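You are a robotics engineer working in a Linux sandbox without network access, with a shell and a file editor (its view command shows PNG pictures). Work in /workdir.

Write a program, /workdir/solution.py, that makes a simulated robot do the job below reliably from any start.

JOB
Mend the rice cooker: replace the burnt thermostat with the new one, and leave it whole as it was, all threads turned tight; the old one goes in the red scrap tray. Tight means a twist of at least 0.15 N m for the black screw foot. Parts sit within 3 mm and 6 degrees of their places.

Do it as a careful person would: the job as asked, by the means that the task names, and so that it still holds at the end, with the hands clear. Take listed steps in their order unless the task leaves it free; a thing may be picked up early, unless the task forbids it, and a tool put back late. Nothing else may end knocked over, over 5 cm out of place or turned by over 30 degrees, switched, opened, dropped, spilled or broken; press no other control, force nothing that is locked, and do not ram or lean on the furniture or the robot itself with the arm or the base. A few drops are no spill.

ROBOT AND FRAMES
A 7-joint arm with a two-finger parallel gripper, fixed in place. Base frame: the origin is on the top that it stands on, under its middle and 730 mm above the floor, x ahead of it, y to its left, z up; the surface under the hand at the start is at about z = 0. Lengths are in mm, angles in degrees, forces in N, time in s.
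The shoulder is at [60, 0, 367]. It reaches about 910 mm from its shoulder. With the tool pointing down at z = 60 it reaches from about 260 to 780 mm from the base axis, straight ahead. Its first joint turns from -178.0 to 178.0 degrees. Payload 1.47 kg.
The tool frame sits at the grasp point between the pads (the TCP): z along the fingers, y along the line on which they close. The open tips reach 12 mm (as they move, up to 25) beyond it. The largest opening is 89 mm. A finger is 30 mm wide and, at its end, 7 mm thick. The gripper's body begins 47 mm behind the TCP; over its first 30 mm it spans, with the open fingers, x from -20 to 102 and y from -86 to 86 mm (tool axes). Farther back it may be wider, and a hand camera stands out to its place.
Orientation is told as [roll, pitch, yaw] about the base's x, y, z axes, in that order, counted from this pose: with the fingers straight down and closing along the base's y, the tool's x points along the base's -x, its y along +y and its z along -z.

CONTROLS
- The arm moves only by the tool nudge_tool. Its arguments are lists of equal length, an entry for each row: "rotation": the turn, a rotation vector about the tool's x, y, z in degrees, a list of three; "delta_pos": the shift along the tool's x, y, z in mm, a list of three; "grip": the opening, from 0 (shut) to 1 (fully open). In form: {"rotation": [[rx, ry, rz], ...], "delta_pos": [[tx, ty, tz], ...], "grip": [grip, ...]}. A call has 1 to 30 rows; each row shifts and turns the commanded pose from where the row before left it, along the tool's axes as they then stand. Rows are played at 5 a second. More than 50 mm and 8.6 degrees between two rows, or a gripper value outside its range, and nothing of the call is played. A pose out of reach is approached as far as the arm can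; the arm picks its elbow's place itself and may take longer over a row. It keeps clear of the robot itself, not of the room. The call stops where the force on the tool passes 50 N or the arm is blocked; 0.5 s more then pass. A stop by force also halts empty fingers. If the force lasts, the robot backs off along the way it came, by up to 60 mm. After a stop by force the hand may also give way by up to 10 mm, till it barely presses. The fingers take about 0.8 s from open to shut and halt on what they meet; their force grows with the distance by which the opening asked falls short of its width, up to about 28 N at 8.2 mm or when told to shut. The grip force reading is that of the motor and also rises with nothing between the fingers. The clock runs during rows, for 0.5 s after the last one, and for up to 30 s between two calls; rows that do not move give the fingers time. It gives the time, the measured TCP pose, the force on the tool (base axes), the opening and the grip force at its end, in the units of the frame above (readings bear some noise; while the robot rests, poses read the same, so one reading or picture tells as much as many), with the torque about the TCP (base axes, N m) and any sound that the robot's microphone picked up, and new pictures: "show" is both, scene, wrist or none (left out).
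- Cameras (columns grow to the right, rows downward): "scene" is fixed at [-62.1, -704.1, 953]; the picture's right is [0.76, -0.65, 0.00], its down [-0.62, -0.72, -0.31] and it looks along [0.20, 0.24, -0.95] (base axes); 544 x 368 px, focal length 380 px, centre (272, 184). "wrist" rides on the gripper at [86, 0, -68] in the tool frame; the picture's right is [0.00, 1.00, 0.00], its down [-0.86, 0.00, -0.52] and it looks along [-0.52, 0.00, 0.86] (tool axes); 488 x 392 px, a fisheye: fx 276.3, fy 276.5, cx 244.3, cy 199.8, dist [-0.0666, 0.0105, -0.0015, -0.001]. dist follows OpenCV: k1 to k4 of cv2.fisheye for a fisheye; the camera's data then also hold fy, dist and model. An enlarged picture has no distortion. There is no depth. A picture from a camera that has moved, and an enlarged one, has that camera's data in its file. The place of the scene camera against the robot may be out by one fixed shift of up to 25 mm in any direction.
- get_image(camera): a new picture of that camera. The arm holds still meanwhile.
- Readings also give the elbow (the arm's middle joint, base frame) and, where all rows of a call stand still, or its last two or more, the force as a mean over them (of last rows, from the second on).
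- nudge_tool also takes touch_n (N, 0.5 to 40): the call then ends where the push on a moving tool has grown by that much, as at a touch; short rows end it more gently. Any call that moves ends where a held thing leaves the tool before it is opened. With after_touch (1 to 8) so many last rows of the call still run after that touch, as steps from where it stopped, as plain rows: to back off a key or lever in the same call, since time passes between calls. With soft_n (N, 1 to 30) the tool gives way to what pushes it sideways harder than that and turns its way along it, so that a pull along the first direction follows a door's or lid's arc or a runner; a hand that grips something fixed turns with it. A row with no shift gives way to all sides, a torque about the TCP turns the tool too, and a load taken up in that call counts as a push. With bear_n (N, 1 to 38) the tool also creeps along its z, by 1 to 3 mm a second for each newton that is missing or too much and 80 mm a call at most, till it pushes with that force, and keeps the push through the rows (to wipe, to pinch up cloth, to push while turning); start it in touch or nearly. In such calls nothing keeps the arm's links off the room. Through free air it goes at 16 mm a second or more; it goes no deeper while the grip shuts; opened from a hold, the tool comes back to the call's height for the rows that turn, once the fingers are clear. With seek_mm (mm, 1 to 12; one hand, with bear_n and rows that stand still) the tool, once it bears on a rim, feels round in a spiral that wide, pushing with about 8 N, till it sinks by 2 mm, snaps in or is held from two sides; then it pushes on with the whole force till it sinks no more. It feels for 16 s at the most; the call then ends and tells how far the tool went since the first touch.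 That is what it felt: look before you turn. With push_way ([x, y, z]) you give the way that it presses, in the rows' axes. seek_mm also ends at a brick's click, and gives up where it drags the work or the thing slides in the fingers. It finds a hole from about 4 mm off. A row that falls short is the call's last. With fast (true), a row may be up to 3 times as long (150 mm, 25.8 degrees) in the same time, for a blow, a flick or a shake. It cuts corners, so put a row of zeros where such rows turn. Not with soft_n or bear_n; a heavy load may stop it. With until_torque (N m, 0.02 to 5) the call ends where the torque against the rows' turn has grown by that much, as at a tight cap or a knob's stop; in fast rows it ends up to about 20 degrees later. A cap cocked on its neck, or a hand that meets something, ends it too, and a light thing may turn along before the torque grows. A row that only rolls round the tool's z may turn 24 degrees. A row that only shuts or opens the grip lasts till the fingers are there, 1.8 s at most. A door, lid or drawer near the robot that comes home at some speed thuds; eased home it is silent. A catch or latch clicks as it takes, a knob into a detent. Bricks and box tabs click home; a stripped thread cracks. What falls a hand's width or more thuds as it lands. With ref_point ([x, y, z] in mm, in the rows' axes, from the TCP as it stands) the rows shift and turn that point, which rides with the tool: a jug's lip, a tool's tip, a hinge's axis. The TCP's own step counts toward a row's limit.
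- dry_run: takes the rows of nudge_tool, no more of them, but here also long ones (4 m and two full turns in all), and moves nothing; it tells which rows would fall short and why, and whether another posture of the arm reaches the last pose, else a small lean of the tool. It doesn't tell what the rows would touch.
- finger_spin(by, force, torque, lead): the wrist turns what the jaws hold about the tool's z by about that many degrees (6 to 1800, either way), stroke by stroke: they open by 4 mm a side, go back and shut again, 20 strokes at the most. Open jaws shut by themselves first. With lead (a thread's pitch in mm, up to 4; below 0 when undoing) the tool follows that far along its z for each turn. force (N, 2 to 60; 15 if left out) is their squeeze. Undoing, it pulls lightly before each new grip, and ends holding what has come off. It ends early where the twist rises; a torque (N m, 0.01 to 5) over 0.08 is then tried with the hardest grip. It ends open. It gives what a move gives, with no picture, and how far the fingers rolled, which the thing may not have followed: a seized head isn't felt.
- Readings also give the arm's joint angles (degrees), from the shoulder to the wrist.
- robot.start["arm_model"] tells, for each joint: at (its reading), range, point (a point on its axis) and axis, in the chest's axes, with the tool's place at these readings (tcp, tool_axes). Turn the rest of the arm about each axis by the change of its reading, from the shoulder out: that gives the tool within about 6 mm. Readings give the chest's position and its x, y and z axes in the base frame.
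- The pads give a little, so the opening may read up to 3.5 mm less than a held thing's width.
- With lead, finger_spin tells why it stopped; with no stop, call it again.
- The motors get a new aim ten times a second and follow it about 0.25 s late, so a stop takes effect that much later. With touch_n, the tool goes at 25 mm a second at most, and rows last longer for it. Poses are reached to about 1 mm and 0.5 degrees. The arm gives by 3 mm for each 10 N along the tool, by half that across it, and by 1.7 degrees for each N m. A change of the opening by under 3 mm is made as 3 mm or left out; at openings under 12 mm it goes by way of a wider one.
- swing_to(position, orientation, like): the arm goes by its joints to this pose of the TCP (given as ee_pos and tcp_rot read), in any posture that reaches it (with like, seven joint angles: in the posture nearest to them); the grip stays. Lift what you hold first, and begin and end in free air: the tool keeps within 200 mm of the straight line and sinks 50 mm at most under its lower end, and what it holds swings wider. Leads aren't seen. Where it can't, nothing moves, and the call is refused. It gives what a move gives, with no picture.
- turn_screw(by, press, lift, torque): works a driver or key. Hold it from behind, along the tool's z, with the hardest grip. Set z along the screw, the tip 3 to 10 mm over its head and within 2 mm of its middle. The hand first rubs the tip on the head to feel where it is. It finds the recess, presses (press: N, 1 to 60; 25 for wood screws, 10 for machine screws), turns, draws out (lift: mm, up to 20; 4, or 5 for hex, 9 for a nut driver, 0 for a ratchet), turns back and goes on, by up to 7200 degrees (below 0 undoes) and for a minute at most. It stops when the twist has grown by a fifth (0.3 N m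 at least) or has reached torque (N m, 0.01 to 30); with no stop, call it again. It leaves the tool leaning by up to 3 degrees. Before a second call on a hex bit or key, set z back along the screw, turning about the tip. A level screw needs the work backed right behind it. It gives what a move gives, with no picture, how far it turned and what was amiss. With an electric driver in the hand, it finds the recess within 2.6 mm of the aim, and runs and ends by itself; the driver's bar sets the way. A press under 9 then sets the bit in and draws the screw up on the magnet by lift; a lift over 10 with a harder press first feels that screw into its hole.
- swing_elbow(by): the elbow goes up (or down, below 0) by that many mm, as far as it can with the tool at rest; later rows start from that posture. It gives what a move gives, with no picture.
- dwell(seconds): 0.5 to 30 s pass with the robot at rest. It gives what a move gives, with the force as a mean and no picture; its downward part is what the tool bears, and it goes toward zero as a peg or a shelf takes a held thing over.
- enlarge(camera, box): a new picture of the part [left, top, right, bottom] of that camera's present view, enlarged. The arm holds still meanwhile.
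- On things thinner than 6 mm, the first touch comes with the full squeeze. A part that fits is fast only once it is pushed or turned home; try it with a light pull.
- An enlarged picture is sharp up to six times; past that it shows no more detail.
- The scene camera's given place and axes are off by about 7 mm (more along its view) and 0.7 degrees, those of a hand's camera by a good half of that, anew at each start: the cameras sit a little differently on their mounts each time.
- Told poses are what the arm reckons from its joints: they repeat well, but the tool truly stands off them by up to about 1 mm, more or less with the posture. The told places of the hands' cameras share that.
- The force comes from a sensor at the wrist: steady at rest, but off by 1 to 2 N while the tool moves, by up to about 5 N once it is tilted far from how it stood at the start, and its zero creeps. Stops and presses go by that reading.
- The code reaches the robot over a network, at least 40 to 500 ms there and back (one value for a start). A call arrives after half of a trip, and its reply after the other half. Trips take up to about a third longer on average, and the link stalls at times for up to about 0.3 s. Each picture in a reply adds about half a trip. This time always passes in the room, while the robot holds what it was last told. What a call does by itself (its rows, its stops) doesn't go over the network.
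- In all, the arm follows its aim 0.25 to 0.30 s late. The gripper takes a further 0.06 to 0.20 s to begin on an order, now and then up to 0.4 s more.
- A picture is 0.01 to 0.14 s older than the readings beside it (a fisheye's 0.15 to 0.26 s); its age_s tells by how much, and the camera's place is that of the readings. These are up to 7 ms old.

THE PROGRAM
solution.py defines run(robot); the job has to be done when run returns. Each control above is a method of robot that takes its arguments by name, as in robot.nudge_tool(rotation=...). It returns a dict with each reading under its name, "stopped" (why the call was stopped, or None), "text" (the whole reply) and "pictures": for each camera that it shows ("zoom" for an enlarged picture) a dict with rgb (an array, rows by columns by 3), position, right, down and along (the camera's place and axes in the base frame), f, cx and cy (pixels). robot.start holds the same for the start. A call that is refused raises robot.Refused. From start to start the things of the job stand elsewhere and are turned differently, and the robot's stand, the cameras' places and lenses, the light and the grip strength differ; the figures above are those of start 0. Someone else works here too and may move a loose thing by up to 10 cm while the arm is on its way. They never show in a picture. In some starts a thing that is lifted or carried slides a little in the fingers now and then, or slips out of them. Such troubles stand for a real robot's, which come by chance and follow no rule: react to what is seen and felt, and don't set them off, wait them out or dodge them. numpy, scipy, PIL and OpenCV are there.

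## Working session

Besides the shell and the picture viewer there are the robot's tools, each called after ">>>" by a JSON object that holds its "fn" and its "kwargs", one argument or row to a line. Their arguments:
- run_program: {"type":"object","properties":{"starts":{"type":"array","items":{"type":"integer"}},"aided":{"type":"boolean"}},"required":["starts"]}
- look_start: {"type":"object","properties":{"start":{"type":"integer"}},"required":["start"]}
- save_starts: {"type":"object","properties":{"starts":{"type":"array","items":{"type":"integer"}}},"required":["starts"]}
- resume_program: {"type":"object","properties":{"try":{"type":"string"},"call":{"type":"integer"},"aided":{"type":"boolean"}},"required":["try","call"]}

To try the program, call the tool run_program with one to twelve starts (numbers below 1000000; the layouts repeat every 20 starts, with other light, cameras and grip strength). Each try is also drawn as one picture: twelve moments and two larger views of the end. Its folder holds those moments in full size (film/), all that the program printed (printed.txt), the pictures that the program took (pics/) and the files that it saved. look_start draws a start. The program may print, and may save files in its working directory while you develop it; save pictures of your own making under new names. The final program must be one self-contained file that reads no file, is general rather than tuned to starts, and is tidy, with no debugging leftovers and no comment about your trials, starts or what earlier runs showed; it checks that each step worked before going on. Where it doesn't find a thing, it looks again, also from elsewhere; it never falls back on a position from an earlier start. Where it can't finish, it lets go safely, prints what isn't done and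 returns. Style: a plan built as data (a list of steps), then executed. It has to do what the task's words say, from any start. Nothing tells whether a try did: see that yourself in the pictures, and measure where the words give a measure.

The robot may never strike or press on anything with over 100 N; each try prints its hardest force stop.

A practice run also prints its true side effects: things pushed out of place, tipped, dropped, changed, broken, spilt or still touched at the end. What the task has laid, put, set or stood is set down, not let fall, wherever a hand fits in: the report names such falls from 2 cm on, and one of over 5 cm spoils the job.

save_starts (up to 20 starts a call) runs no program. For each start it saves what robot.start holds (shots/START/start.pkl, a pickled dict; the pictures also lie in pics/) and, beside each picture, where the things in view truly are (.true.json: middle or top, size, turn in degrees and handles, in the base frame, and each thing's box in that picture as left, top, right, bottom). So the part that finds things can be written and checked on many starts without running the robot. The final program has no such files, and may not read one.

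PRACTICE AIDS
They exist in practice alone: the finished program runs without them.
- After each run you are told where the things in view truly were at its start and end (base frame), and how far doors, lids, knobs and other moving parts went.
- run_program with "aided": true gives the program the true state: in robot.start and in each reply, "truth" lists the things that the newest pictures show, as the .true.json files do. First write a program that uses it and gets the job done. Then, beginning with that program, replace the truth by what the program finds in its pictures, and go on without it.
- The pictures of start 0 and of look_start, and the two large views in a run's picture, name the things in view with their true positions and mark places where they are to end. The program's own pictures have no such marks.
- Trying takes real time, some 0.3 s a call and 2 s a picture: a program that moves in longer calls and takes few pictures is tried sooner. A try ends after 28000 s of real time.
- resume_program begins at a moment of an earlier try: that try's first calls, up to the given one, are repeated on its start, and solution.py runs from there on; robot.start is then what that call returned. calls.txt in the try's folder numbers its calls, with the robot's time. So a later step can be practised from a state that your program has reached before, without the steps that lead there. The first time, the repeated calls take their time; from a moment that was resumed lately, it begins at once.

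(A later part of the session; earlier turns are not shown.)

```bash
cd /workdir; cat src/30_arm.py src/40_bench.py
```

```text
# ---------------------------------------------------------------- the arm


class Trouble(Exception):
    """A step went wrong in a way that another attempt may mend."""


class OutOfReach(Trouble):
    """The joints ran out of travel on the way."""


Stance = namedtuple("Stance", "place face tilt", defaults=[0.0])


def attitude(face, tilt=0.0):
    """Tool axes with the camera side toward `face` and the fingers leaning `tilt` that way."""
    return turn("z", face) @ turn("y", -tilt) @ np.diag([1.0, -1.0, -1.0])


def face_and_tilt(axes):
    return math.degrees(math.atan2(axes[0, 1], -axes[1, 1])), math.degrees(math.asin(axes[2, 0]))


def tool_pose(reading):
    axes = Rotation.from_euler("xyz", reading["tcp_rot"], degrees=True).as_matrix()
    return Pose(reading["ee_pos"], axes @ attitude(180))


def bearing(point):
    return math.degrees(math.atan2(point[1] - SHOULDER[1], point[0] - SHOULDER[0]))


def overhead(point):
    """The nearest place over which the hand can stand high up."""
    return SHOULDER + np.clip(apart(point, SHOULDER), 300, 600) * heading(bearing(point))


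def wrist_roll(stance):
    return wrap(bearing(stance.place) - stance.face)


def fingertip(opening):
    """How far the tips reach past the TCP; the finger links swing them forward as they shut."""
    return math.sqrt(55.0 ** 2 - (opening / 2 - 8.9) ** 2) - 30.0


def reachable(stance):
    """Whether the arm gets there with some stretch and some wrist roll to spare."""
    along = attitude(stance.face, stance.tilt)[:, 2]
    to_shoulder = SHOULDER - (stance.place - WRIST_TO_TCP * along)
    ahead = to_shoulder @ along
    aside = np.linalg.norm(to_shoulder - ahead * along) - WRIST_OFFSET
    return (math.hypot(ahead, aside) < ARM_LENGTH and apart(stance.place, SHOULDER) > NEAREST
            and abs(wrist_roll(stance)) < ROLL_RANGE)


def hand_boxes(opening):
    """The fingers, their links and the gripper's body as boxes (low, high) in the tool frame."""
    inner, tip = opening / 2 - 0.8, fingertip(opening)
    side = [([-16.5, inner, tip - 16], [16.5, inner + 9.5, tip + 1]),
            ([-16.5, inner, tip - 42], [16.5, inner + 16, tip - 12]),
            ([-19, inner, tip - 62], [19, inner + 34, tip - 36]),
            ([-20, inner - 20, -75], [20, inner + 42, tip - 56])]
    mirrored = [([low[0], -high[1], low[2]], [high[0], -low[1], high[2]]) for low, high in side]
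    return side + mirrored + [([-25, -56, -100], [33, 56, -47])]


def hand_points(opening, wrist=False):
    """Points on the underside of everything from the fingertips up to the flange, or on up the wrist."""
    camera, socket = ([33, -20, -100], [104, 20, -47]), ([-72, -22, -150], [-42, 22, -77])
    boxes = hand_boxes(opening) + [camera, socket, ([-42, -52, -200], [42, 52, -77])]
    boxes += [([-60, -y, -320], [60, y, z]) for y, z in ((50, -140), (90, -200), (110, -260), (90, -320)) if wrist]
    return np.array([(x, y, high[2]) for low, high in boxes
                     for x in np.linspace(low[0], high[0], 7) for y in np.linspace(low[1], high[1], 4)])


def corners(low, high):
    return np.array(list(itertools.product(*zip(low, high))), float)


class Arm:
    """Moves the tool between base-frame poses and watches what it holds."""

    def __init__(self, robot):
        self.robot = robot
        self.now = robot.start
        self.aim = self.tool
        self.opening = FULL_OPENING
        self.held = None
        self.heard = ""
        self.mount = np.zeros(6)

    @property
    def tool(self):
        return tool_pose(self.now)

    @property
    def stance(self):
        return Stance(self.aim.place, *face_and_tilt(self.aim.axes))

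    @property
    def roll(self):
        return self.now["joint angles"][6]

    @property
    def push(self):
        """The upward force on the tool."""
        return self.now.get("mean force", self.now["ft_force"])[2]

    def grips(self, width):
        return self.now["gripper_force"] > 6 and -4.5 < self.now["grip_width"] - width < 2.5

    def play(self, poses, **options):
        """Runs through the poses, a row each. Returns why it ended early, or None."""
        for first in range(0, len(poses), 30):
            chunk = poses[first:first + 30]
            rows = [before.inverse() @ after for before, after in zip([self.aim] + chunk, chunk)]
            self.now = self.robot.nudge_tool(
                rotation=[Rotation.from_matrix(row.axes).as_rotvec(degrees=True).round(5).tolist() for row in rows],
                delta_pos=[row.place.round(5).tolist() for row in rows],
                grip=[min(1.0, self.opening / FULL_OPENING)] * len(rows), **options)
            self.heard += " ".join(text for text in self.now["text"].splitlines() if text.startswith("heard"))
            ended = self.now["stopped"] or ("out of reach" if "out of reach" in self.now["text"] else None)
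            self.aim = self.tool if ended else chunk[-1]
            if self.held and not self.grips(self.held):
                width, self.held = self.held, None
                self.rest(4)
                if not self.grips(width):
                    raise Trouble("it slipped out of the fingers")
                self.held = width
            if ended:
                return ended
        return None

    def rest(self, rows=2):
        self.play([self.aim] * rows)

    def path(self, goal, pace):
        """Poses along the straight way there, bent round the robot's own column."""
        start = self.stance
        level = bearing(start.place) - self.roll
        face0 = level + wrap(start.face - level)
        swing = bearing(start.place) + wrap(bearing(goal.place) - bearing(start.place))
        face1 = swing + wrap(goal.face - swing)
        askew = Rotation.from_matrix(attitude(face0, start.tilt).T @ self.aim.axes).as_rotvec()
        fine = np.linspace(start.place, goal.place, 61)
        out = fine[:, :2] - SHOULDER[:2]
        radius = np.linalg.norm(out, axis=1)
        least = min(NEAREST + 40, radius[0], radius[-1])
        fine[:, :2] = SHOULDER[:2] + out * (np.maximum(radius, least) / radius)[:, None]
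        run = np.concatenate([[0], np.cumsum(np.linalg.norm(np.diff(fine, axis=0), axis=1) + 1e-9)])
        swept = math.hypot(face1 - face0, goal.tilt - start.tilt) + math.degrees(np.linalg.norm(askew))
        rows = max(1, math.ceil(run[-1] / pace), math.ceil(swept / 8))
        return [Pose([np.interp(k * run[-1], run, fine[:, i]) for i in range(3)],
                     attitude(face0 + k * (face1 - face0), start.tilt + k * (goal.tilt - start.tilt))
                     @ Rotation.from_rotvec(askew * (1 - k)).as_matrix()) for k in np.arange(1, rows + 1) / rows]

    def go(self, goal, pace=40.0, wait=0):
        """A move through free air."""
        poses = self.path(goal, pace)
        ended = self.play(poses + poses[-1:] * wait)
        if ended:
            raise (OutOfReach if ended == "out of reach" else Trouble)(f"the arm didn't get there ({ended})")
        if np.linalg.norm(self.tool.place - self.aim.place) > 1.8:
            self.aim = Pose(self.tool.place, self.aim.axes)

    def settle(self, goal):
        """Comes down to a stance. The joints stick, so a miss is made up for by coming in the same way again."""
        end = Pose(goal.place, attitude(goal.face, goal.tilt))
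        run_up = np.array([0, 0, 7]) + 2.5 * heading(bearing(goal.place) + 90)
        for _ in range(3):
            poses = self.path(goal._replace(place=goal.place + run_up), 25.0)
            if self.play(poses + [end.moved(k * run_up) for k in (1, 0.5, 0, 0)]):
                raise Trouble("the hand met something")
            miss = end.inverse() @ self.tool
            skew = Rotation.from_matrix(miss.axes).magnitude()
            if np.hypot(*miss.place[:2]) < 0.5 and abs(miss.place[2]) < 1 and skew < 0.009:
                break
            self.aim = self.tool

    def rise(self, z):
        if self.aim.place[2] < z - 1:
            self.go(self.stance._replace(place=at(self.aim.place, z)))

    def square_up(self):
        """Wrist rolls make the elbow wander sideways; this swings it back over the arm's plane."""
        self.rise(SWING_HEIGHT)
        joints, roll = self.now["joint angles"], float(np.clip(self.roll, -120, 120))
        orientation = np.add(self.now["tcp_rot"], [0, 0, wrist_roll(self.stance) - roll])
        with contextlib.suppress(self.robot.Refused):
            self.now = self.robot.swing_to(position=self.now["ee_pos"], orientation=wrap(orientation).tolist(),
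                                           like=[bearing(self.aim.place), 0, 0, joints[3], 0, joints[5], roll])
            self.aim = self.tool

    def lift_elbow(self):
        """Does the same with the tool at rest, for which the arm has to stand high and well stretched."""
        self.rise(SURVEY_HEIGHT)
        here, out = self.stance, bearing(self.aim.place)
        self.go(Stance(at(SHOULDER + STRETCHED * heading(out), SURVEY_HEIGHT), out, here.tilt))
        for _ in range(3):
            self.now = self.robot.swing_elbow(by=150)
        self.aim = self.tool
        self.go(here._replace(face=out))

    def cross(self, goal, height):
        """Up, across and down."""
        self.rise(height)
        if height > goal.place[2]:
            self.go(goal._replace(place=at(goal.place, height)))
        self.go(goal, wait=2)

    def travel(self, goal, height=TRAVEL_HEIGHT):
        """Crosses the bench, minding the elbow."""
        height = max(height, goal.place[2])
        if not self.held and abs(self.now["joint angles"][2]) > 45:
            self.square_up()
        try:
            self.cross(goal, height)
        except OutOfReach:
            self.lift_elbow()
            self.cross(goal, height)

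    def shift(self, by, pace=40.0, wait=0, **options):
        rows = max(1, math.ceil(np.linalg.norm(by) / pace))
        poses = [self.aim.moved(np.array(by) * k / rows) for k in range(1, rows + 1)]
        return self.play(poses + poses[-1:] * wait, **options)

    def lower(self, z, pace=1.5):
        """Sinks toward that height; tells whether it came to stand on something before."""
        touched = math.inf
        while self.aim.place[2] > z + 0.2:
            if not self.shift([0, 0, z - self.aim.place[2]], pace, touch_n=3.0):
                return False
            if touched - self.tool.place[2] < 0.5:
                break
            touched, pace = self.tool.place[2], 1.5
        return touched < math.inf

    def seek(self):
        """Feels round for the hole that the held part stands beside, and gives way to any push that is left."""
        if not self.play([self.aim] * 2, bear_n=6, seek_mm=3):
            self.aim = self.tool.moved([0, 0, -self.push / STIFFNESS])
            self.unload()
            self.shift(at(self.now["ft_force"], 0) / (2 * STIFFNESS))

    def unload(self):
        """Takes the push off the tool where it stands."""
        self.shift([0, 0, self.tool.place[2] - self.aim.place[2]])

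    def spin(self, degrees, sink=0.0, pace=23.9, **options):
        """Rolls about the fingers' axis; positive is clockwise seen from above."""
        rows = max(1, math.ceil(abs(degrees) / pace))
        return self.play([Pose(self.aim.place - [0, 0, sink * k], self.aim.axes @ turn("z", degrees * k))
                          for k in np.arange(1, rows + 1) / rows], **options)

    def jaws(self, opening):
        self.held, self.opening = None, opening
        self.rest(1)

    def gauge(self):
        """Shuts the fingers on a part that may turn between them; returns the width to grip it by."""
        self.jaws(0)
        self.rest(3)
        return max(7.0, self.now["grip_width"])

    def clasp(self, width):
        """Shuts the fingers on a part of that width."""
        self.jaws(max(0.0, width - 12))
        if not self.grips(width):
            self.rest(3)
        if not self.grips(width):
            raise Trouble("the fingers didn't close on it")
        self.held = width

    def wrist_lens(self):
        data = self.robot.start["pictures"]["wrist"]
        since = self.tool @ tool_pose(self.robot.start).inverse()
        moved = {key: since.axes @ data[key] for key in ("right", "down", "along")}
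        return Lens({**data, **moved, "position": since.carry(data["position"])}, data["rgb"].shape[1::-1], self.mount)

    def view(self, picture):
        return View(picture, self.mount, [self.tool.carry(corners(*box)) for box in hand_boxes(self.now["grip_width"])])

    def look(self):
        return self.view(self.robot.get_image(camera="wrist")["pictures"]["wrist"])

    def look_at(self, point, radius):
        """An enlarged picture of what lies within that radius of the point."""
        lens = self.wrist_lens()
        half = float(np.clip(radius * lens.pixels_per_mm(point), 42, 170))
        middle = np.clip(lens.project(point), half, lens.size - half)
        box = [int(v) for v in (*(middle - half), *(middle + half))]
        return self.view(self.robot.enlarge(camera="wrist", box=box)["pictures"]["zoom"])


# ---------------------------------------------------------------- the bench


class Bench:
    """A map of the bare table, and the columns that stand on it."""
    STEP, HALF = 5.0, 1100.0

    def __init__(self):
        self.grid = plane((0, 0), self.HALF, self.STEP, 0)
        self.bare = np.zeros(self.grid.shape[:2], bool)
        self.depth, self.top = np.zeros(self.bare.shape), np.zeros(self.bare.shape)
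        self.tint = 0.0

    def add(self, view):
        table, uv = bare_table(view), view.project(self.grid)
        if table.any():
            self.tint = redness(np.median(view.smooth[table > 0], axis=0))
        near = np.linalg.norm(self.grid - view.place, axis=-1) < 2 * view.place[2]
        self.open_up(near & view.sees(uv) & (sample(table, uv) > 0))

    def know(self, xy, radius):
        """Takes a known thing off the map; its columns stand for it from now on."""
        self.open_up(distances(self.grid, xy) < radius)

    def open_up(self, cells):
        self.bare |= cells
        bare = ndimage.binary_closing(self.bare) & (np.abs(self.grid).max(-1) > STAND_HALF_WIDTH)
        self.depth = self.STEP * (ndimage.distance_transform_edt(bare) - ndimage.distance_transform_edt(~bare))
        self.top = ndimage.binary_fill_holes(bare).astype(float)

    def read(self, layer, points):
        cells = (np.asarray(points)[..., :2] + self.HALF) / self.STEP
        return ndimage.map_coordinates(layer, np.moveaxis(cells, -1, 0), order=1, mode="nearest")

    def room(self, points):
        """The distance from anything unknown; below zero inside it."""
        return self.read(self.depth, points)

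    def on_top(self, points):
        """Which points are on bare table, or have it all round them."""
        return self.read(self.top, points) > 0.5


def redness(colour):
    return np.log((colour[..., 0] + 3) / (colour[..., 2] + 3))


def gap_to(points, columns):
    """The distance of each point from the nearest of the columns."""
    x, y, radius, top = np.array(columns).T
    aside = np.hypot(points[..., None, 0] - x, points[..., None, 1] - y) - radius
    above = points[..., None, 2] - top
    outside = np.hypot(np.maximum(aside, 0), np.maximum(above, 0))
    return (outside + np.minimum(np.maximum(aside, above), 0)).min(-1)
```

```bash
cd /workdir; sed -n 1,420p src/50_job.py
```

```text
# ---------------------------------------------------------------- the job


class Job:
    """The steps of PLAN. Each one begins by looking, so it can be tried again whatever went wrong."""

    def __init__(self, robot):
        self.robot, self.arm, self.bench = robot, Arm(robot), Bench()
        self.cooker = None      # the pose that the shell has when it is on
        self.carried = None
        self.hold = None        # the pose of the gripped part in the tool frame
        self.kept = {}          # spots kept free for the large parts
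        self.snags = []         # spots that looked free and weren't
        self.attempt = 0
        self.parts = {
            **{f"foot {k + 1}": Part(FOOT, upright(stud, FOOT_SEAT - SHELL_SEAT)) for k, stud in enumerate(STUDS)},
            "shell": Part(SHELL, upright((0, 0), 0)),
            "bridge": Part(BRIDGE, upright((0, 0), BRIDGE_SEAT - SHELL_SEAT, 90)),
            "spring": Part(SPRING, upright((0, 0), SPRING_SEAT - SHELL_SEAT, 90)),
            "burnt thermostat": Part(BURNT_THERMOSTAT, upright((0, 0), THERMOSTAT_SEAT - SHELL_SEAT, 90)),
            "new thermostat": Part(THERMOSTAT, upright((0, 0), THERMOSTAT_SEAT - SHELL_SEAT, 90)),
            "tray": Part(TRAY)}
        self.shell, self.bridge, self.tray = (self.parts[name] for name in ("shell", "bridge", "tray"))

    def seat(self, part):
        return self.cooker @ part.seat

    # ------------------------------------------------------------ seeing

    def matches(self, kind, pose, share, view):
        """Whether a fit is good enough, lies inside the picture and has the kind's colour."""
        uv = view.project(pose.carry(kind.patches))
        return (share > kind.share and view.inside(uv).mean() > 0.8 and not blocked(kind, pose, view)
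                and kind.could_have(np.median(sample(view.smooth, uv), axis=0), self.bench.tint))

    def note(self, part, fits, view):
        """Takes the best of these (kind, pose, share) as how the part rests, if it is good enough."""
        fits = [each for each in fits if not blocked(*each[:2], view)]
        best = max(fits, key=lambda result: result[2] - result[0].doubt - 0.008 * result[1].lean, default=None)
        if best is None or not self.matches(*best, view):
            return False
        part.kind, part.pose = best[:2]
        return True

    def sight(self, part, guess, spread, leeway=0.0):
        """Takes a close picture; tells whether the part rests near the guess, and notes how."""
        view = self.arm.look_at(guess.carry([0, 0, part.kind.height / 2]), min(part.kind.radius, 65) + spread + 5)
        fits = [(kind, *best_fit(kind, guess, spread, view)) for kind in part.kinds]
        return self.note(part, [(kind, pose, share + leeway) for kind, pose, share in fits
                                if gap_to(pose.place, self.columns(part)) > -4], view)

    def two_views(self, place, radius, height, swing):
        """Pictures of a place with the wrist rolled either way; each new attempt rolls it differently."""
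        arm, views = self.arm, []
        arm.jaws(FULL_OPENING)
        for roll in sorted((-swing, swing), key=lambda roll: abs(roll - arm.roll)):
            arm.travel(Stance(at(overhead(place), height), bearing(place) - roll + 25 * wrap(self.attempt - 1, 5)))
            views.append(arm.look_at(place, radius))
        return views

    def sight_fallen(self, part, perch):
        """Tells whether the part lies on the perch, and notes how. A doubtful find gets a closer look."""
        for margin in (10, part.sort.radius + 10):
            views = self.two_views(perch.place, perch.levels[-1][1] + margin, 220, 50)
            fits = list(fallen_fits(part, perch, views, self.bench.tint))
            if self.note(part, fits, views[-1]):
                return True
            pose, share = best_of((each[1:] for each in fits), (None, 0))
            if share < 0.4:
                break
            perch = Perch(pose.place + [0, 0, 10], [(height, 10) for height, _ in perch.levels], perch.uprights)
        return False

    def sight_slanted(self, shell):
        """Tells whether the shell lies where it was lost or by the cooker, at whatever slant, and notes how."""
        middle = self.cooker.place
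        for place in [shell.pose.place] + [middle + 130 * heading(bearing(middle) + k) for k in (180, 90, 0, -90)]:
            views = self.two_views(at(place, HEATER_PLATE), 170, SURVEY_HEIGHT, 95)
            pose, share = best_of(vent_fits(place, 130, views), (None, 0))
            if share > SURE:
                shell.pose = pose.turned(15 * round((shell.pose.yaw - pose.yaw) / 15))
                return True
        return False

    def scan(self, part, view):
        """Looks for a part all over the table that a wide picture shows."""
        kind, step = part.sort, 3.0 if part.sort.radius < 60 else 4.0
        grid = plane(view.place, 1.5 * view.place[2], step, 0)
        table, middle = bare_table(view), view.project(grid + [0, 0, kind.height / 2])
        off = np.linalg.norm(plane((0, 0), step * round((kind.radius + 45) / step), step, 0), axis=-1)
        collar = ((off > kind.radius + 25) & (off < kind.radius + 45)).astype(np.float32)
        bare_round = cv2.filter2D(sample(table, view.project(grid)).astype(np.float32), -1, collar / collar.sum())
        could_be = view.sees(middle) & (sample(table, middle) == 0) & (bare_round > 0.15)
        could_be[could_be] = gap_to(grid[could_be], self.columns(part)) > 0
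        likely = 0.2 + bare_round
        if part.pose is not None:
            could_be &= self.bench.on_top(grid) & (distances(grid, SHOULDER) > NEAREST - 15)
            likely *= 1 + 0.5 * np.exp(-distances(grid, part.pose.place) / 150)
        if kind is TRAY:
            could_be &= redness(sample(view.smooth, middle)) - self.bench.tint > TRAY.redness[0]
        yaws = np.arange(0, kind.period, 5) if kind.period > 90 else [0]
        return any(self.sight(part, upright(guess.place, 0, (part.pose or guess).yaw), 12)
                   for guess in search(kind.shape, [view], grid, yaws, could_be * likely, 4))

    def lookouts(self, near):
        """High stances over that place, over the cooker and all round it."""
        ring_round = [self.cooker.place + 260 * heading(bearing(self.cooker.place) + k) for k in (90, -90, 45, -45, 0)]
        for k, xy in enumerate(map(overhead, [near, self.cooker.place] + ring_round)):
            rolls = sorted((0, 120, -120) if k < 2 else (90, -90), key=lambda roll: abs(roll - self.arm.roll))
            yield from (Stance(at(xy, SURVEY_HEIGHT), bearing(xy) - roll) for roll in rolls)

    def hunt(self, part):
        """Finds a part that isn't where it was: on the table or, failing that, on top of the things that lie there."""
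        kind, last = part.kind, part.pose
        for stance in self.lookouts(last.place if last else self.cooker.place):
            self.arm.travel(stance)
            view = self.arm.look()
            self.bench.add(view)
            if self.scan(part, view):
                self.arm.travel(next(self.lookouts(part.pose.place)))
                if self.sight(part, part.pose, 12, leeway=0.1):
                    return
                part.kind, part.pose = kind, last
        places = [last.place] if last and part not in (self.tray, self.shell) else []
        if places and self.shell.on_bench:
            places.append(self.shell.pose.place)
        if not any(self.retrieve(part, Perch(at(place, 15), BENCH_LEVELS, self.columns(part))) for place in places):
            raise Trouble("it is nowhere to be seen")

    def measure_cooker(self):
        """The arm's own errors change with its posture, so the cooker is measured from where the hand works."""
        view = self.arm.look_at(self.cooker.carry([0, 0, 15]), 90)
        pose, share = best_of(fit(shape, self.cooker, [view], SLIDING * 0.5) for shape in (VENTS, OPEN_COOKER))
        if share > 0.6:
            self.cooker = pose

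    def measure_stud(self, foot):
        """The shell has play on the studs, so a foot is aimed at the tip of its own stud."""
        seat = self.seat(foot)
        pose, share = fit(STUD_TIP, seat, [self.arm.look_at(seat.place, 20)], [1.5, 1.5, 0, 0, 0, 0], (1.5, 1, 0.6))
        if share > 0.8:
            foot.seat = self.cooker.inverse() @ pose

    def over_cooker(self, part):
        """Stands over the part's seat, turned as the part is gripped; each new attempt looks from elsewhere."""
        place = at(self.seat(part).place, 190) + 25 * bool(self.attempt) * heading(100 * self.attempt)
        if part.kind is FOOT:
            stance = Stance(place, bearing(place) - np.clip(self.arm.roll, -110, 110))
        else:
            faces = self.seat(self.bridge).yaw + np.array([0, 180])
            stance = min((Stance(place, face) for face in faces), key=lambda s: abs(wrist_roll(s)))
        self.arm.travel(stance)
        self.measure_cooker()

    def in_cooker(self, part):
        """Looks at a part's seat from over it; returns its pose if it is on or near the seat, else None."""
        kind, seat = part.sort, self.seat(part)
        view = self.arm.look_at(seat.carry([0, 0, kind.height / 2]), min(kind.radius, 65) + 14)
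        freedom = {FOOT: ON_THREAD, SHELL: LOOSE}.get(kind, NESTED * [1, 1, 1, 1, 1, kind.period > 0])
        yaws = range(0, 90, 10) if kind.shape is THERMOSTAT.shape else [0]
        pose, share = best_of(fit(kind.shape, seat.turned(yaw), [view], freedom, (1.5, 1, 0.6)) for yaw in yaws)
        for lift in np.arange(3, kind.entry + 4, 3):
            other, other_share = fit(kind.shape, upright(seat.place, seat.place[2] + lift, pose.yaw), [view], freedom)
            if other_share > share + 0.08:
                pose, share = other, other_share
        return pose if self.matches(kind, pose, share, view) and (kind is not SHELL or share > SURE) else None

    def seated(self, part):
        """Looks whether the part sits in its place, and notes where it is if it is about there."""
        self.over_cooker(part)
        pose = self.in_cooker(part)
        if pose is None:
            return False
        part.kind, part.pose, seat = part.sort, pose, self.seat(part)
        return apart(pose.place, seat.place) < 2.6 and abs(pose.place[2] - seat.place[2]) < 2.2 and pose.lean < 4.5

    def find(self, part):
        """Looks at a part's seat and, if it isn't there, all over the cooker and the bench."""
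        self.over_cooker(part)
        pose = self.in_cooker(part)
        if pose:
            part.kind, part.pose = part.sort, pose
        elif part.pose is None and (part.sort is FOOT or self.attempt < 3):
            raise Trouble("it hasn't been touched, but can't be made out in its seat")
        elif not self.retrieve(part, self.cooker_perch(part)):
            self.hunt(part)

    def locate(self, part):
        """Ends over the part, with its pose freshly seen."""
        if not part.on_bench:
            self.find(part)
            if not part.on_bench:
                return
        for _ in range(4):
            stance, before = self.grasp_stance(part), part.pose
            self.arm.rise(TRAVEL_HEIGHT)
            self.arm.jaws(part.kind.opening)
            self.arm.travel(stance._replace(place=stance.place + [0, 0, 60]))
            if self.sight(part, before, 15):
                if apart(part.pose.place, before.place) < 10:
                    return
            elif not self.scan(part, self.arm.look()):
                self.hunt(part)
        raise Trouble("it can't be made out from close by")

    def check_hold(self):
        """Measures how the carried part now lies in the fingers."""
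        kind, tool = self.carried.kind, self.arm.tool
        guess = tool @ self.hold
        view = self.arm.look_at(guess.carry([0, 0, kind.height / 2]), min(kind.radius, 60) + 10)
        freedom = IN_FINGERS * [1, 1, 1, 1, 1, kind.period > 0]
        fits = [fit(kind.shape, guess.moved([0, 0, -slide]), [view], freedom, (2, 1, 0.6), tool.axes)
                for slide in np.arange(0, 13, 2.5)]
        pose, share = max(fits, key=lambda result: result[1] - 0.01 * np.linalg.norm(result[0].place - guess.place))
        if share > 0.7 * kind.share:
            self.hold = tool.inverse() @ pose

    # ------------------------------------------------------------ choosing where the hand goes

    def fixed(self, rows):
        """Columns of the cooker in the base frame."""
        return [(*self.cooker.carry([x, y, 0])[:2], radius, top) for x, y, radius, top in rows]

    def columns(self, without):
        """What stands on the bench besides that part and what it holds."""
        others = [part for part in self.parts.values() if part is not without and part.on_bench]
        if without is self.tray:
            others = [part for part in others if not self.in_tray(part)]
        return self.fixed(CRADLE) + [row for part in others for row in part.columns()]

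    def cooker_perch(self, fallen):
        """Where that part can lie if it has fallen on to the cooker."""
        if fallen.sort is FOOT:
            return Perch(self.cooker.place, [(FOOT_SEAT, 80)], self.fixed(ON_SHELL))
        under = {SPRING: STACK[:1], BRIDGE: STACK}.get(fallen.sort, [])
        return Perch(self.cooker.place, PLATE_LEVELS, self.fixed(ON_PLATE + under))

    def clearance(self, stance, points, columns):
        """How well those points of the hand keep off known and unknown things; -inf where they would hit."""
        hand = stance.place + points @ attitude(stance.face, stance.tilt).T
        gap = gap_to(hand, columns).min()
        return min(3 * gap, self.bench.room(hand).min() + 15, 45) if gap > -1 else -math.inf

    def easiest(self, stances, part, bonus=lambda stance: 0):
        """Of the stances in reach, the one that best keeps the hand clear and turns it least; None if there's none."""
        points, columns = hand_points(part.kind.opening), self.columns(part)

        def merit(stance):
            roll = wrist_roll(stance)
            effort = 0.02 * abs(roll - self.arm.roll) + 0.1 * max(0, abs(roll) - 110) + 0.8 * abs(stance.tilt)
            return self.clearance(stance, points, columns) - effort + bonus(stance)

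        best = max(filter(reachable, stances), key=merit, default=None)
        return best if best and merit(best) > -math.inf else None

    def seatings(self, part, hold):
        """The stances in reach that put a part, held like that, into its seat."""
        seat, line_up = self.seat(part), self.seat(self.bridge).yaw
        step = {FOOT: 5, THERMOSTAT: 90, SPRING: 180}.get(part.kind, 360)
        stances = [placing(hold, seat.turned(yaw)) for yaw in range(0, 360, step)]
        return [stance for stance in stances if reachable(stance) and abs(stance.tilt) < 9
                and abs(wrap(stance.face - line_up, 180)) <= part.kind.window]

    def grasp_stance(self, part):
        """How to grip a part on the bench: if it can be, so that the same grip puts it into its seat."""
        stances = [stance for tilt in GRASP_TILTS for stance in grasps(part.kind, part.pose, tilt)]
        stance = self.easiest(stances, part, lambda stance: 20 * (
            stance.tilt == 0 and bool(self.seatings(part, holding(stance, part.pose)))))
        if stance is None:
            raise Trouble("the hand can't get at it")
        return stance

    def cramped_grasp(self, part, uprights):
        """How to grip a part that lies among those columns, with the fingers barely open: (stance, width)."""
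        kind, options = part.kind, [(-math.inf, None, None)]
        ways = [(0, kind.width)] + [(90, part.sort.height)] * (kind.period == 360 and kind.righting > 0)
        asides = range(-40, 41, 4) if part.sort is BRIDGE else range(-9, 10, 3)
        for (across, width), tilt in itertools.product(ways, (0, 15, -15, 36)):
            points = hand_points(width + NARROW_GAP)
            for middle, aside, lift in itertools.product(grasps(kind, part.pose, tilt, across), asides, (0, 4)):
                along = part.pose.axes[:, 0] if part.sort is BRIDGE else heading(middle.face)
                stance = middle._replace(place=middle.place + aside * along + [0, 0, lift])
                if reachable(stance):
                    awkward = 0.3 * abs(aside) + 0.5 * lift + 0.3 * abs(tilt)
                    options.append((min(self.clearance(stance, points, uprights), 9) - awkward, stance, width))
        merit, stance, width = max(options, key=lambda option: option[0])
        if merit == -math.inf:
            raise Trouble("it has fallen where the hand can't get at it")
        return stance, width

    def free_spot(self, part):
        """The bare place nearest the cooker with room for the part and the hand. The large parts choose first."""
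        radius, grid, taken = part.kind.radius, plane(self.cooker.place, 550, 10, 0), self.columns(part) + self.snags
        for large in (self.shell, self.bridge):
            if large.sort.radius > part.sort.radius and not large.on_bench:
                if large not in self.kept:
                    self.kept[large] = self.free_spot(large)
                taken.append((*self.kept[large], large.sort.radius, 9))
        reach = distances(grid, SHOULDER)
        way = distances(grid, self.cooker.place)
        route = np.min([self.bench.room(grid + k * (at(self.cooker.place, 0) - grid)) for k in np.arange(0, 1, 0.1)], 0)
        margins = [  # what there is, the least that will do, and what is ample
            (gap_to(grid, taken) - radius, 10, {SHELL: 25, BRIDGE: 30}.get(part.sort, 45)),
            (self.bench.room(grid), radius + 8, max(radius + 20, 90)),
            (route, 45, 90), (way, 160, 200), (reach, 245, 275), (-reach, -680, -640)]
        ease = np.min([(value - least) / (ample - least) for value, least, ample in margins], 0)
        best = np.unravel_index(np.argmax(400 * np.minimum(ease, 1) - way), way.shape)
        if ease[best] < 0:
            raise Trouble("there is no room to set it down")
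        return grid[best][:2]

    def turning_place(self, part):
        """Where and which way an overturned part has to lie for the hand to have the most room to tip it up."""
        hands, columns = [hand_points(part.kind.opening, wrist) for wrist in (False, True)], self.columns(part)
        grid = plane(self.cooker.place, 400, 25, 0).reshape(-1, 3)
        reach = distances(grid, SHOULDER)
        room = np.minimum(gap_to(grid, columns + self.snags), self.bench.room(grid)) - part.kind.radius
        places = [upright(spot, 0, bearing(spot) + aside) for spot in grid[(reach > 300) & (reach < 600) & (room > 20)]
                  for aside in (-110, -90, -70, 70, 90, 110)]

        def merit(place):
            clear = min(self.clearance(stance, hand, columns) for stance, hand in zip(tipping(part.kind, place), hands))
            return clear - 0.02 * apart(place.place, self.cooker.place)

        best = max(places, key=merit, default=None)
        if best is None or merit(best) < -60:
            raise Trouble("there is no room to turn it over")
        return best

    # ------------------------------------------------------------ handling

    def straddle(self, part, stance):
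        """Comes down round a part with the fingers open."""
        arm, kind = self.arm, part.kind
        arm.jaws(kind.opening)
        if abs(wrap(stance.face - arm.stance.face)) > 12 or apart(stance.place, arm.aim.place) > 15:
            arm.go(stance._replace(place=at(stance.place, arm.aim.place[2])))
        overlap = kind.height + fingertip(kind.opening) - kind.grip_height
        arm.settle(stance._replace(place=stance.place + [0, 0, overlap + 3]))
        if arm.lower(stance.place[2], pace=4) and arm.tool.place[2] > stance.place[2] + 2.5:
            raise Trouble("the fingers met something on the way down")

    def grip(self, part, stance, may_turn=False):
        self.straddle(part, stance)
        self.arm.clasp(self.arm.gauge() if may_turn else part.kind.width)
        self.hold = self.arm.tool.inverse() @ part.pose
        self.hold.place[1] -= self.hold.carry([0, 0, part.kind.grip_height - PAD_DEPTH])[1]

    def pick(self, part):
        """Takes a part that has just been seen, and lifts it free."""
        arm, kind, pose = self.arm, part.kind, part.pose
        if part.on_bench:
            self.grip(part, self.grasp_stance(part))
        else:
            face = arm.stance.face
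            if kind is FOOT:
                face = bearing(pose.place) - STROKE_END
            elif kind is BRIDGE:
                face = pose.yaw + 180 * round((face - pose.yaw) / 180)
            self.grip(part, Stance(pose.place + [0, 0, kind.grip_height], face))
            if kind is FOOT:
                self.unscrew(part)
            ended = arm.shift([0, 0, 16], pace=1.5) if kind is BRIDGE else arm.shift([0, 0, 16], pace=4, touch_n=38)
            if ended or arm.push < -15:
                raise Trouble("it doesn't come off")
        self.carried = part

    def carry(self, stance, above):
        """Brings the carried part over the place of a stance and looks at how it is held."""
        height = max(TRAVEL_HEIGHT, CLEAR_OF_COOKER + np.linalg.norm(self.hold.place))
        self.arm.travel(stance._replace(place=stance.place + [0, 0, above]), height)
        self.check_hold()

    def release(self, opening=None):
        part, self.carried = self.carried, None
        pose = self.arm.tool @ self.hold
        self.arm.jaws(opening or part.kind.opening)
        return pose

    def set_down(self, stance):
        """Lowers the carried part until it stands; tells whether it got down to where it should."""
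        self.arm.go(stance._replace(place=at(stance.place, self.arm.aim.place[2])), wait=1)
        if not self.arm.lower(stance.place[2] + 4, pace=5) and not self.arm.lower(stance.place[2] - 9):
            raise Trouble("it meets nothing to stand on")
        droop = self.carried.kind.radius * math.sin(math.radians((self.arm.tool @ self.hold).lean))
        return self.arm.tool.place[2] < stance.place[2] + droop + 7.5

    def put_down(self, spot, yaws):
        """Sets the carried part down there, at the easiest of these yaws; tells whether the spot was free."""
        part = self.carried
        stance = self.easiest([placing(self.hold, upright(spot, 0, yaw)) for yaw in yaws], part)
        if stance:
            target = upright(spot, 0, (Pose(stance.place, attitude(*stance[1:])) @ self.hold).yaw)
            self.carry(stance, 35)
            if self.set_down(placing(self.hold, target)):
                pose = self.release()
                part.pose = upright(pose.place, 0, pose.yaw)
                return True
        self.snags.append((*spot[:2], 35, 9))
        return False

    def park(self):
        """Sets the carried part down on a free spot."""
        if not any(self.put_down(self.free_spot(self.carried), range(0, 360, 10)) for _ in range(3)):
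            raise Trouble("every spot that looked free was taken")

    def draw_out(self, part, uprights):
        """Takes a part from among those columns to a free spot."""
        stance, width = self.cramped_grasp(part, uprights)
        part.kind = replace(part.kind, width=width, opening=width + NARROW_GAP)
        self.arm.travel(stance._replace(place=at(stance.place, TRAVEL_HEIGHT)))
        self.grip(part, stance, may_turn=part.sort is BRIDGE)
        self.carried = part
        self.park()

    def level_out(self, shell):
        """Grips the slanted shell by its knob, closing across the slope, and sets it down level on a free spot."""
        knob = replace(SHELL, grip_height=0)
```

```bash
cd /workdir; sed -n 421,830p src/50_job.py
```

```text
        holds = [holding(grasps(knob, upright((0, 0), 23), tilt)[0], Pose((0, 0, 0))) for tilt in range(-20, 41, 10)]
        ways = [way for way in map(shell.pose.turned, range(0, 360, 3)) if abs(way.axes[2, 1]) < 0.03]
        stances = filter(reachable, itertools.starmap(placing, itertools.product(holds, ways)))
        stance = min(stances, key=lambda stance: abs(stance.tilt) + 0.05 * abs(wrist_roll(stance)), default=None)
        if stance is None:
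            raise Trouble("it has fallen where the hand can't get at it")
        self.arm.travel(stance._replace(place=at(stance.place, 220)))
        self.grip(shell, stance)
        self.carried = shell
        self.arm.rise(SWING_HEIGHT)
        self.park()

    def retrieve(self, part, perch):
        """Takes a part that has fallen on to a perch out to a free spot; tells whether it was there."""
        if part is self.shell and self.sight_slanted(part):
            self.level_out(part)
        elif part is not self.shell and self.sight_fallen(part, perch):
            self.draw_out(part, perch.uprights)
        else:
            return False
        return True

    def turn_over(self, part):
        """Takes an overturned part a step on: to a place with room, and there a quarter turn toward upright."""
        arm, kind, place = self.arm, part.kind, self.turning_place(part)
        askew = wrap(part.pose.yaw - place.yaw, kind.period or 1)
        if apart(part.pose.place, place.place) > 20 or abs(askew) > 15:
            self.pick(part)
            if not self.put_down(place.place, place.yaw + np.arange(0, 360, kind.period or 10)):
                self.park()
            return
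        first, last = tipping(kind, upright(part.pose.place, 0, place.yaw + askew))
        self.grip(part, first)
        self.carried = part
        arm.travel(last._replace(place=last.place + [0, 0, 15]), last.place[2] + 45)
        if not arm.lower(last.place[2] - 20, pace=3):
            raise Trouble("it meets nothing to stand on")
        arm.shift([0, 0, 1.5])
        self.release()
        arm.rest(5)

    def make_room(self, part):
        """Takes away the loose parts that lie close by this one, and moves it if the hand still has no room."""
        for other in self.parts.values():
            if other not in (part, self.tray) and other.on_bench:
                if gap_to(np.array(part.columns())[:, :3] * [1, 1, 0], other.columns()).min() < 35:
                    self.locate(other)
                    self.pick(other)
                    self.park()
        try:
            self.grasp_stance(part)
        except Trouble:
            self.retrieve(part, Perch(at(part.pose.place, 10), [(0, 15), (CRADLE_PLATE, 15)], self.columns(part)))

    def fetch(self, part):
        """Ends with the part in the fingers, held so that it can go into its seat, and over that seat."""
        for _ in range(7):
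            self.locate(part)
            if part.kind.nudge:
                self.straddle(part, self.grasp_stance(part))
                self.arm.shift(part.kind.nudge * heading(part.pose.yaw + 90), pace=2, wait=2)
            elif part.kind.righting:
                self.turn_over(part)
            else:
                self.pick(part)
                if self.seatings(part, self.hold):
                    self.carry(self.seating(part), part.kind.entry + 22)
                    if self.seatings(part, self.hold):
                        return
                self.park()
        raise Trouble("it can't be gripped as its seat needs it")

    def seating(self, part):
        best_roll, stances = -STROKE_END if part.kind is FOOT else 0, self.seatings(part, self.hold)
        if not stances:
            raise Trouble("it has turned in the fingers")
        return min(stances, key=lambda stance: abs(wrist_roll(stance) - best_roll))

    def short_of_seat(self, part):
        return (self.arm.tool @ self.hold).place[2] - self.seat(part).place[2] - part.kind.stop

    def insert(self, part):
        """Lowers the carried part into its seat, feeling about if it stops short."""
        arm = self.arm
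        for _ in range(3):
            if part.kind is not SHELL:
                self.measure_cooker()
            stance = self.seating(part)
            arm.settle(stance._replace(place=stance.place + [0, 0, part.kind.entry + 3]))
            if not arm.lower(stance.place[2] - 7):
                raise Trouble("it meets no seat")
            for remedy in (self.check_hold, arm.seek, self.check_hold):
                if self.short_of_seat(part) > SEATING_PLAY:
                    remedy()
                if self.short_of_seat(part) > part.kind.entry + 3:
                    raise Trouble("something is in its way")
            if self.short_of_seat(part) <= SEATING_PLAY:
                return
            arm.shift([0, 0, 25], pace=5, wait=1)
            self.check_hold()
        raise Trouble("it doesn't go into its seat")

    # ------------------------------------------------------------ threads

    def threaded(self):
        """Tries the gripped foot with a light pull."""
        arm, start, height = self.arm, self.arm.aim, self.arm.tool.place[2]
        for _ in range(5):
            arm.shift([0, 0, 2.0], wait=2)
            if arm.push < -3.5:
                arm.play([start])
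                return True
            if arm.tool.place[2] > height + 2.2:
                break
        return False

    def fresh_grip(self, foot, roll):
        """Opens, rolls the wrist back to that angle and shuts again, level with the foot."""
        arm = self.arm
        arm.jaws(FOOT.opening)
        arm.spin(roll - arm.roll, arm.tool.place[2] - foot.pose.place[2] - FOOT.grip_height)
        arm.clasp(FOOT.width)

    def stroke(self, foot, roll, **options):
        """Turns the gripped foot until the wrist has that angle, following the thread."""
        arm, before = self.arm, self.arm.roll
        left = max(0.0, foot.pose.place[2] - FOOT_SEAT)
        ended = arm.spin(roll - before, min(left, (roll - before) / 360 * THREAD_PITCH), **options)
        turned = (arm.roll if ended else roll) - before
        foot.pose = foot.pose.moved([0, 0, -min(left, turned / 360 * THREAD_PITCH)])
        return ended

    def unscrew(self, foot):
        for _ in range(16):
            if self.stroke(foot, -STROKE_END):
                raise Trouble("the foot is stuck")
            if not self.threaded():
                return
            self.fresh_grip(foot, STROKE_END)
        raise Trouble("the foot doesn't come off its thread")

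    def start_thread(self, foot):
        """Sets the carried foot on its stud and turns it. It isn't let go before the thread holds it."""
        for _ in range(3):
            self.insert(foot)
            foot.pose = self.seat(foot).moved([0, 0, FOOT.stop])
            self.arm.shift([0, 0, -1.0])
            self.stroke(foot, STROKE_END, until_torque=0.15)
            if self.threaded():
                self.carried = None
                return
            self.arm.shift([0, 0, 25], pace=5, wait=1)
            self.check_hold()
        raise Trouble("the thread doesn't take")

    def screw_home(self, foot):
        """Turns the gripped foot down its stud until it is tight, slowly near the end."""
        for _ in range(30):
            if self.arm.roll > STROKE_END - 60:
                self.fresh_grip(foot, -STROKE_END)
            pace = 23.9 if foot.pose.place[2] > FOOT_SEAT + 1.4 else 9.6
            if self.stroke(foot, STROKE_END, pace=pace, until_torque=0.14) and self.tighten():
                return
        raise Trouble("the foot doesn't get tight")

    def tighten(self):
        """Goes on in small turns while the twist builds up; tells whether it got tight."""
        twists = [self.arm.now["wrist_torque"][2]]
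        for _ in range(18):
            if self.arm.roll > ROLL_RANGE:
                return False
            self.arm.spin(3.5)
            twists.append(self.arm.now["wrist_torque"][2])
            if np.mean(twists[-2:]) > TIGHT:
                return True
            if len(twists) > 4 and max(twists[-4:]) < 0.08:
                return False
        return np.mean(sorted(twists)[-4:]) > 0.75 * TIGHT

    # ------------------------------------------------------------ the steps

    def cooker_guess(self):
        """Roughly where the cooker is: from the first pictures, else by looking round from high up."""
        views = [View(self.robot.start["pictures"]["scene"]), self.arm.view(self.robot.start["pictures"]["wrist"])]
        if self.attempt < 2:
            found = sorted((guess for view in views for guess in cooker_guesses(view)), key=lambda guess: -guess[0])
            if found and found[0][0] > 0.58 - 0.1 * self.attempt:
                return found[0]
        first = bearing(self.robot.start["ee_pos"])
        for swing in (0, 35, 70, -35, -70, 105, -105):
            if abs(first + swing) < 150:
                self.arm.travel(Stance(at(SHOULDER + 430 * heading(first + swing), SURVEY_HEIGHT + 40), first + swing))
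                found = cooker_guesses(self.arm.look())
                if found and found[0][0] > 0.55:
                    return found[0]
        raise Trouble("the cooker is nowhere to be seen")

    def survey(self, _):
        """Finds the cooker, calibrates the hand camera on it, maps the table and finds the tray and the new part."""
        arm, (_, xy, yaw) = self.arm, self.cooker_guess()
        guess, wide, close, poses = upright(xy, SHELL_SEAT, yaw), [], [], []
        rolls = np.array([120, 0, -120]) * (1 if arm.roll > 0 else -1)
        for height, roll in [(SURVEY_HEIGHT, roll) for roll in rolls] + [(190, roll) for roll in rolls[::-1]]:
            face, high = bearing(xy) - roll, height == SURVEY_HEIGHT
            arm.travel(Stance(at(guess.place, height) + 20 * high * heading(face), face))
            if high:
                wide.append(arm.look())
            view = arm.look_at(guess.carry([0, 0, 23]), 115 if high else 85)
            starts = search(CLOSED_SHELL, [view], plane(guess.place, 18 if poses else 48, 1.5, SHELL_SEAT),
                            guess.yaw + np.arange(-12, 12.1, 2))
            pose, share = best_of((fit(CLOSED_SHELL, start, [view], [3, 3, 6, 0, 0, 3]) for start in starts), (None, 0))
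            if share > 0.55:
                close.append(view)
                poses.append(fit(VENTS, pose, [view], LOOSE, (1, 0.6))[0])
                guess = upright(np.mean([pose.place for pose in poses], 0), SHELL_SEAT, pose.yaw)
            elif not poses:
                raise Trouble("the cooker isn't where it seemed to be")
        mount, cooker, discord = calibrate(VENTS, poses, close)
        if len(poses) < 4 or discord > 2:
            raise Trouble("the hand camera can't be calibrated")
        arm.mount = mount
        for view in wide:
            view.remount(mount)
            self.bench.add(view)
        self.cooker = right_way_round(cooker, wide)
        self.bench.know(cooker.place, 142)
        for part in (self.tray, self.parts["new thermostat"]):
            self.hunt(part)
            self.bench.know(part.pose.place, part.kind.radius + 22)

    def take_off(self, part):
        if not part.on_bench:
            self.find(part)
        if not part.on_bench:
            self.pick(part)
            self.park()

    def in_tray(self, part):
        x, y, z = self.tray.pose.inverse().carry(part.pose.place)
        return abs(x) < 48 and abs(y) < 36 and z < 10

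    def look_at_tray(self):
        """Stands over the tray, wherever it now is."""
        for _ in range(3):
            centre = at(self.tray.pose.place, TRAVEL_HEIGHT + 10)
            stance = self.easiest([Stance(centre + back * heading(face), face, tilt) for face in range(0, 360, 15)
                                   for back, tilt in ((-25, 0), (-55, 0), (-110, 20), (-160, 35))], self.tray)
            if stance:
                self.arm.travel(stance)
                if self.sight(self.tray, self.tray.pose, 15):
                    return
            self.hunt(self.tray)
        raise Trouble("the tray can't be made out")

    def lies_in_tray(self, part):
        self.look_at_tray()
        return self.sight(part, self.tray.pose.moved([0, 0, TRAY_FLOOR]), 39) and self.in_tray(part)

    def scrap(self, part):
        if part.pose is not None and self.lies_in_tray(part):
            return
        self.locate(part)
        self.pick(part)
        self.look_at_tray()
        self.check_hold()
        options = []
        for along, yaw in itertools.product((0, -14, 14), range(0, 360, 10)):
            level = placing(self.hold, self.tray.pose @ upright((along, 0), TRAY_FLOOR, yaw))
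            for lean in range(0, 40, 5):
                axes, rim = attitude(level.face, level.tilt + lean), part.kind.radius * math.sin(math.radians(lean))
                middle = self.tray.pose.carry([along, 0, TRAY_FLOOR + rim])
                options.append(Stance(middle - axes @ self.hold.place, level.face, level.tilt + lean))
        stance = self.easiest(options, part)
        if stance is None:
            raise Trouble("the tray is out of reach")
        self.arm.travel(stance._replace(place=stance.place + [0, 0, 40]))
        if not self.set_down(stance):
            raise Trouble("it doesn't get down into the tray")
        part.pose = upright(self.release(part.kind.width + 8).place, TRAY_FLOOR)
        if not self.lies_in_tray(part):
            raise Trouble("it isn't seen in the tray")

    def put_in(self, part):
        if self.seated(part):
            return
        self.fetch(part)
        self.insert(part)
        part.pose = self.release()
        if not self.seated(part):
            raise Trouble("it doesn't sit in its place")

    def press_home(self):
        """Pushes down harder and harder; tells whether there was a click."""
        arm = self.arm
        for _ in range(16):
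            if "snap" in arm.heard or arm.push > 38 or arm.shift([0, 0, -1.2], wait=1):
                break
        arm.unload()
        return "snap" in arm.heard

    def clip_on(self, part):
        """Presses the bridge on while holding it or, if it slides in the pads, with the fingertips."""
        arm = self.arm
        if self.attempt:    # what went wrong may have knocked the spring off
            self.take_off(part)
            self.put_in(self.parts["spring"])
        self.fetch(part)
        arm.heard = ""
        self.insert(part)
        clicked = self.press_home()
        part.pose = self.release()
        if not clicked:
            arm.shift([0, 0, 22])
            arm.jaws(9)
            clicked = arm.lower(BRIDGE_SEAT + fingertip(9)) and self.press_home()
        if not clicked:
            raise Trouble("it didn't click")
        if not self.seated(part):
            raise Trouble("it doesn't sit in its place")

    def screw_on(self, foot):
        self.over_cooker(foot)
        pose = self.in_cooker(foot)
        if pose:
            foot.kind, foot.pose = FOOT, pose
            self.grip(foot, Stance(pose.place + [0, 0, FOOT.grip_height], bearing(pose.place) + STROKE_END))
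        else:
            self.measure_stud(foot)
            self.fetch(foot)
            self.start_thread(foot)
        self.screw_home(foot)
        self.arm.jaws(FOOT.opening)
        if not self.seated(foot):
            self.take_off(foot)
            raise Trouble("it went tight before it was down")

    def recover(self):
        """Frees the hand: what it carries is set down, what is fast is let go."""
        arm = self.arm
        try:
            if self.carried and arm.held:
                self.park()
        except Trouble as trouble:
            print(f"  setting it down: {trouble}")
        if self.carried and not arm.held:
            lost = arm.tool @ self.hold
            self.carried.kind, self.carried.pose = self.carried.sort, upright(lost.place, TRAVEL_HEIGHT, lost.yaw)
        elif self.carried:
            arm.lower(20, pace=4)
        self.carried = None
        arm.unload()
        arm.jaws(max(arm.opening, arm.now["grip_width"] + 9))
        arm.shift([0, 0, max(1, TRAVEL_HEIGHT - arm.aim.place[2])])

    def do(self, action, name):
        """Carries out one step; tells whether it is done."""
        part = self.parts.get(name)
        for self.attempt in range(ATTEMPTS):
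            try:
                if self.attempt > 1 and part and part.on_bench:
                    self.make_room(part)
                getattr(self, action)(part)
                return True
            except (Trouble, self.robot.Refused) as trouble:
                print(f"{action} {name}: {trouble}")
                self.recover()
        return False


def grasps(kind, pose, tilt, across=0):
    """The stances with that tilt from which a part can be gripped."""
    cos, sin = math.cos(math.radians(tilt)), math.sin(math.radians(tilt))
    height = max(kind.grip_height, fingertip(kind.width) * cos + 15 * abs(sin) + 2.5)
    faces = pose.yaw + across + np.arange(0, 360, 180 if kind.period >= 180 else 10)
    return [Stance(pose.place - 12 * sin * heading(face) + [0, 0, height], face, tilt) for face in faces]


def holding(stance, pose):
    """The pose that a part has in the tool frame when it is gripped from that stance."""
    return Pose(stance.place, attitude(stance.face, stance.tilt)).inverse() @ pose


def placing(hold, pose):
    """The stance that brings a part, held like that, to the pose."""
    face, tilt = face_and_tilt(pose.axes @ hold.axes.T)
    tilt = tilt if abs(tilt) > 1.5 else 0.0
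    return Stance(pose.place - attitude(face, tilt) @ hold.place, face, tilt)


def tipping(kind, place):
    """The stances in which an overturned part at that place is gripped, and let go a quarter turn nearer to upright."""
    def stance(tilt, height):
        tips = place.carry([kind.handle, 0, height])
        return Stance(tips - fingertip(kind.width) * attitude(place.yaw, tilt)[:, 2], place.yaw, tilt)

    return stance(BACKWARD_TILT, 10), stance(kind.righting, kind.radius + kind.handle)


def run(robot):
    job = Job(robot)
    for number, (action, name) in enumerate(PLAN):
        if not job.do(action, name):
            print("Not done:", "; ".join(f"{action} {name}" for action, name in PLAN[number:]))
            break
    else:
        print("The rice cooker is mended.")
    job.arm.shift([0, 0, max(1, SURVEY_HEIGHT - job.arm.aim.place[2])])
```

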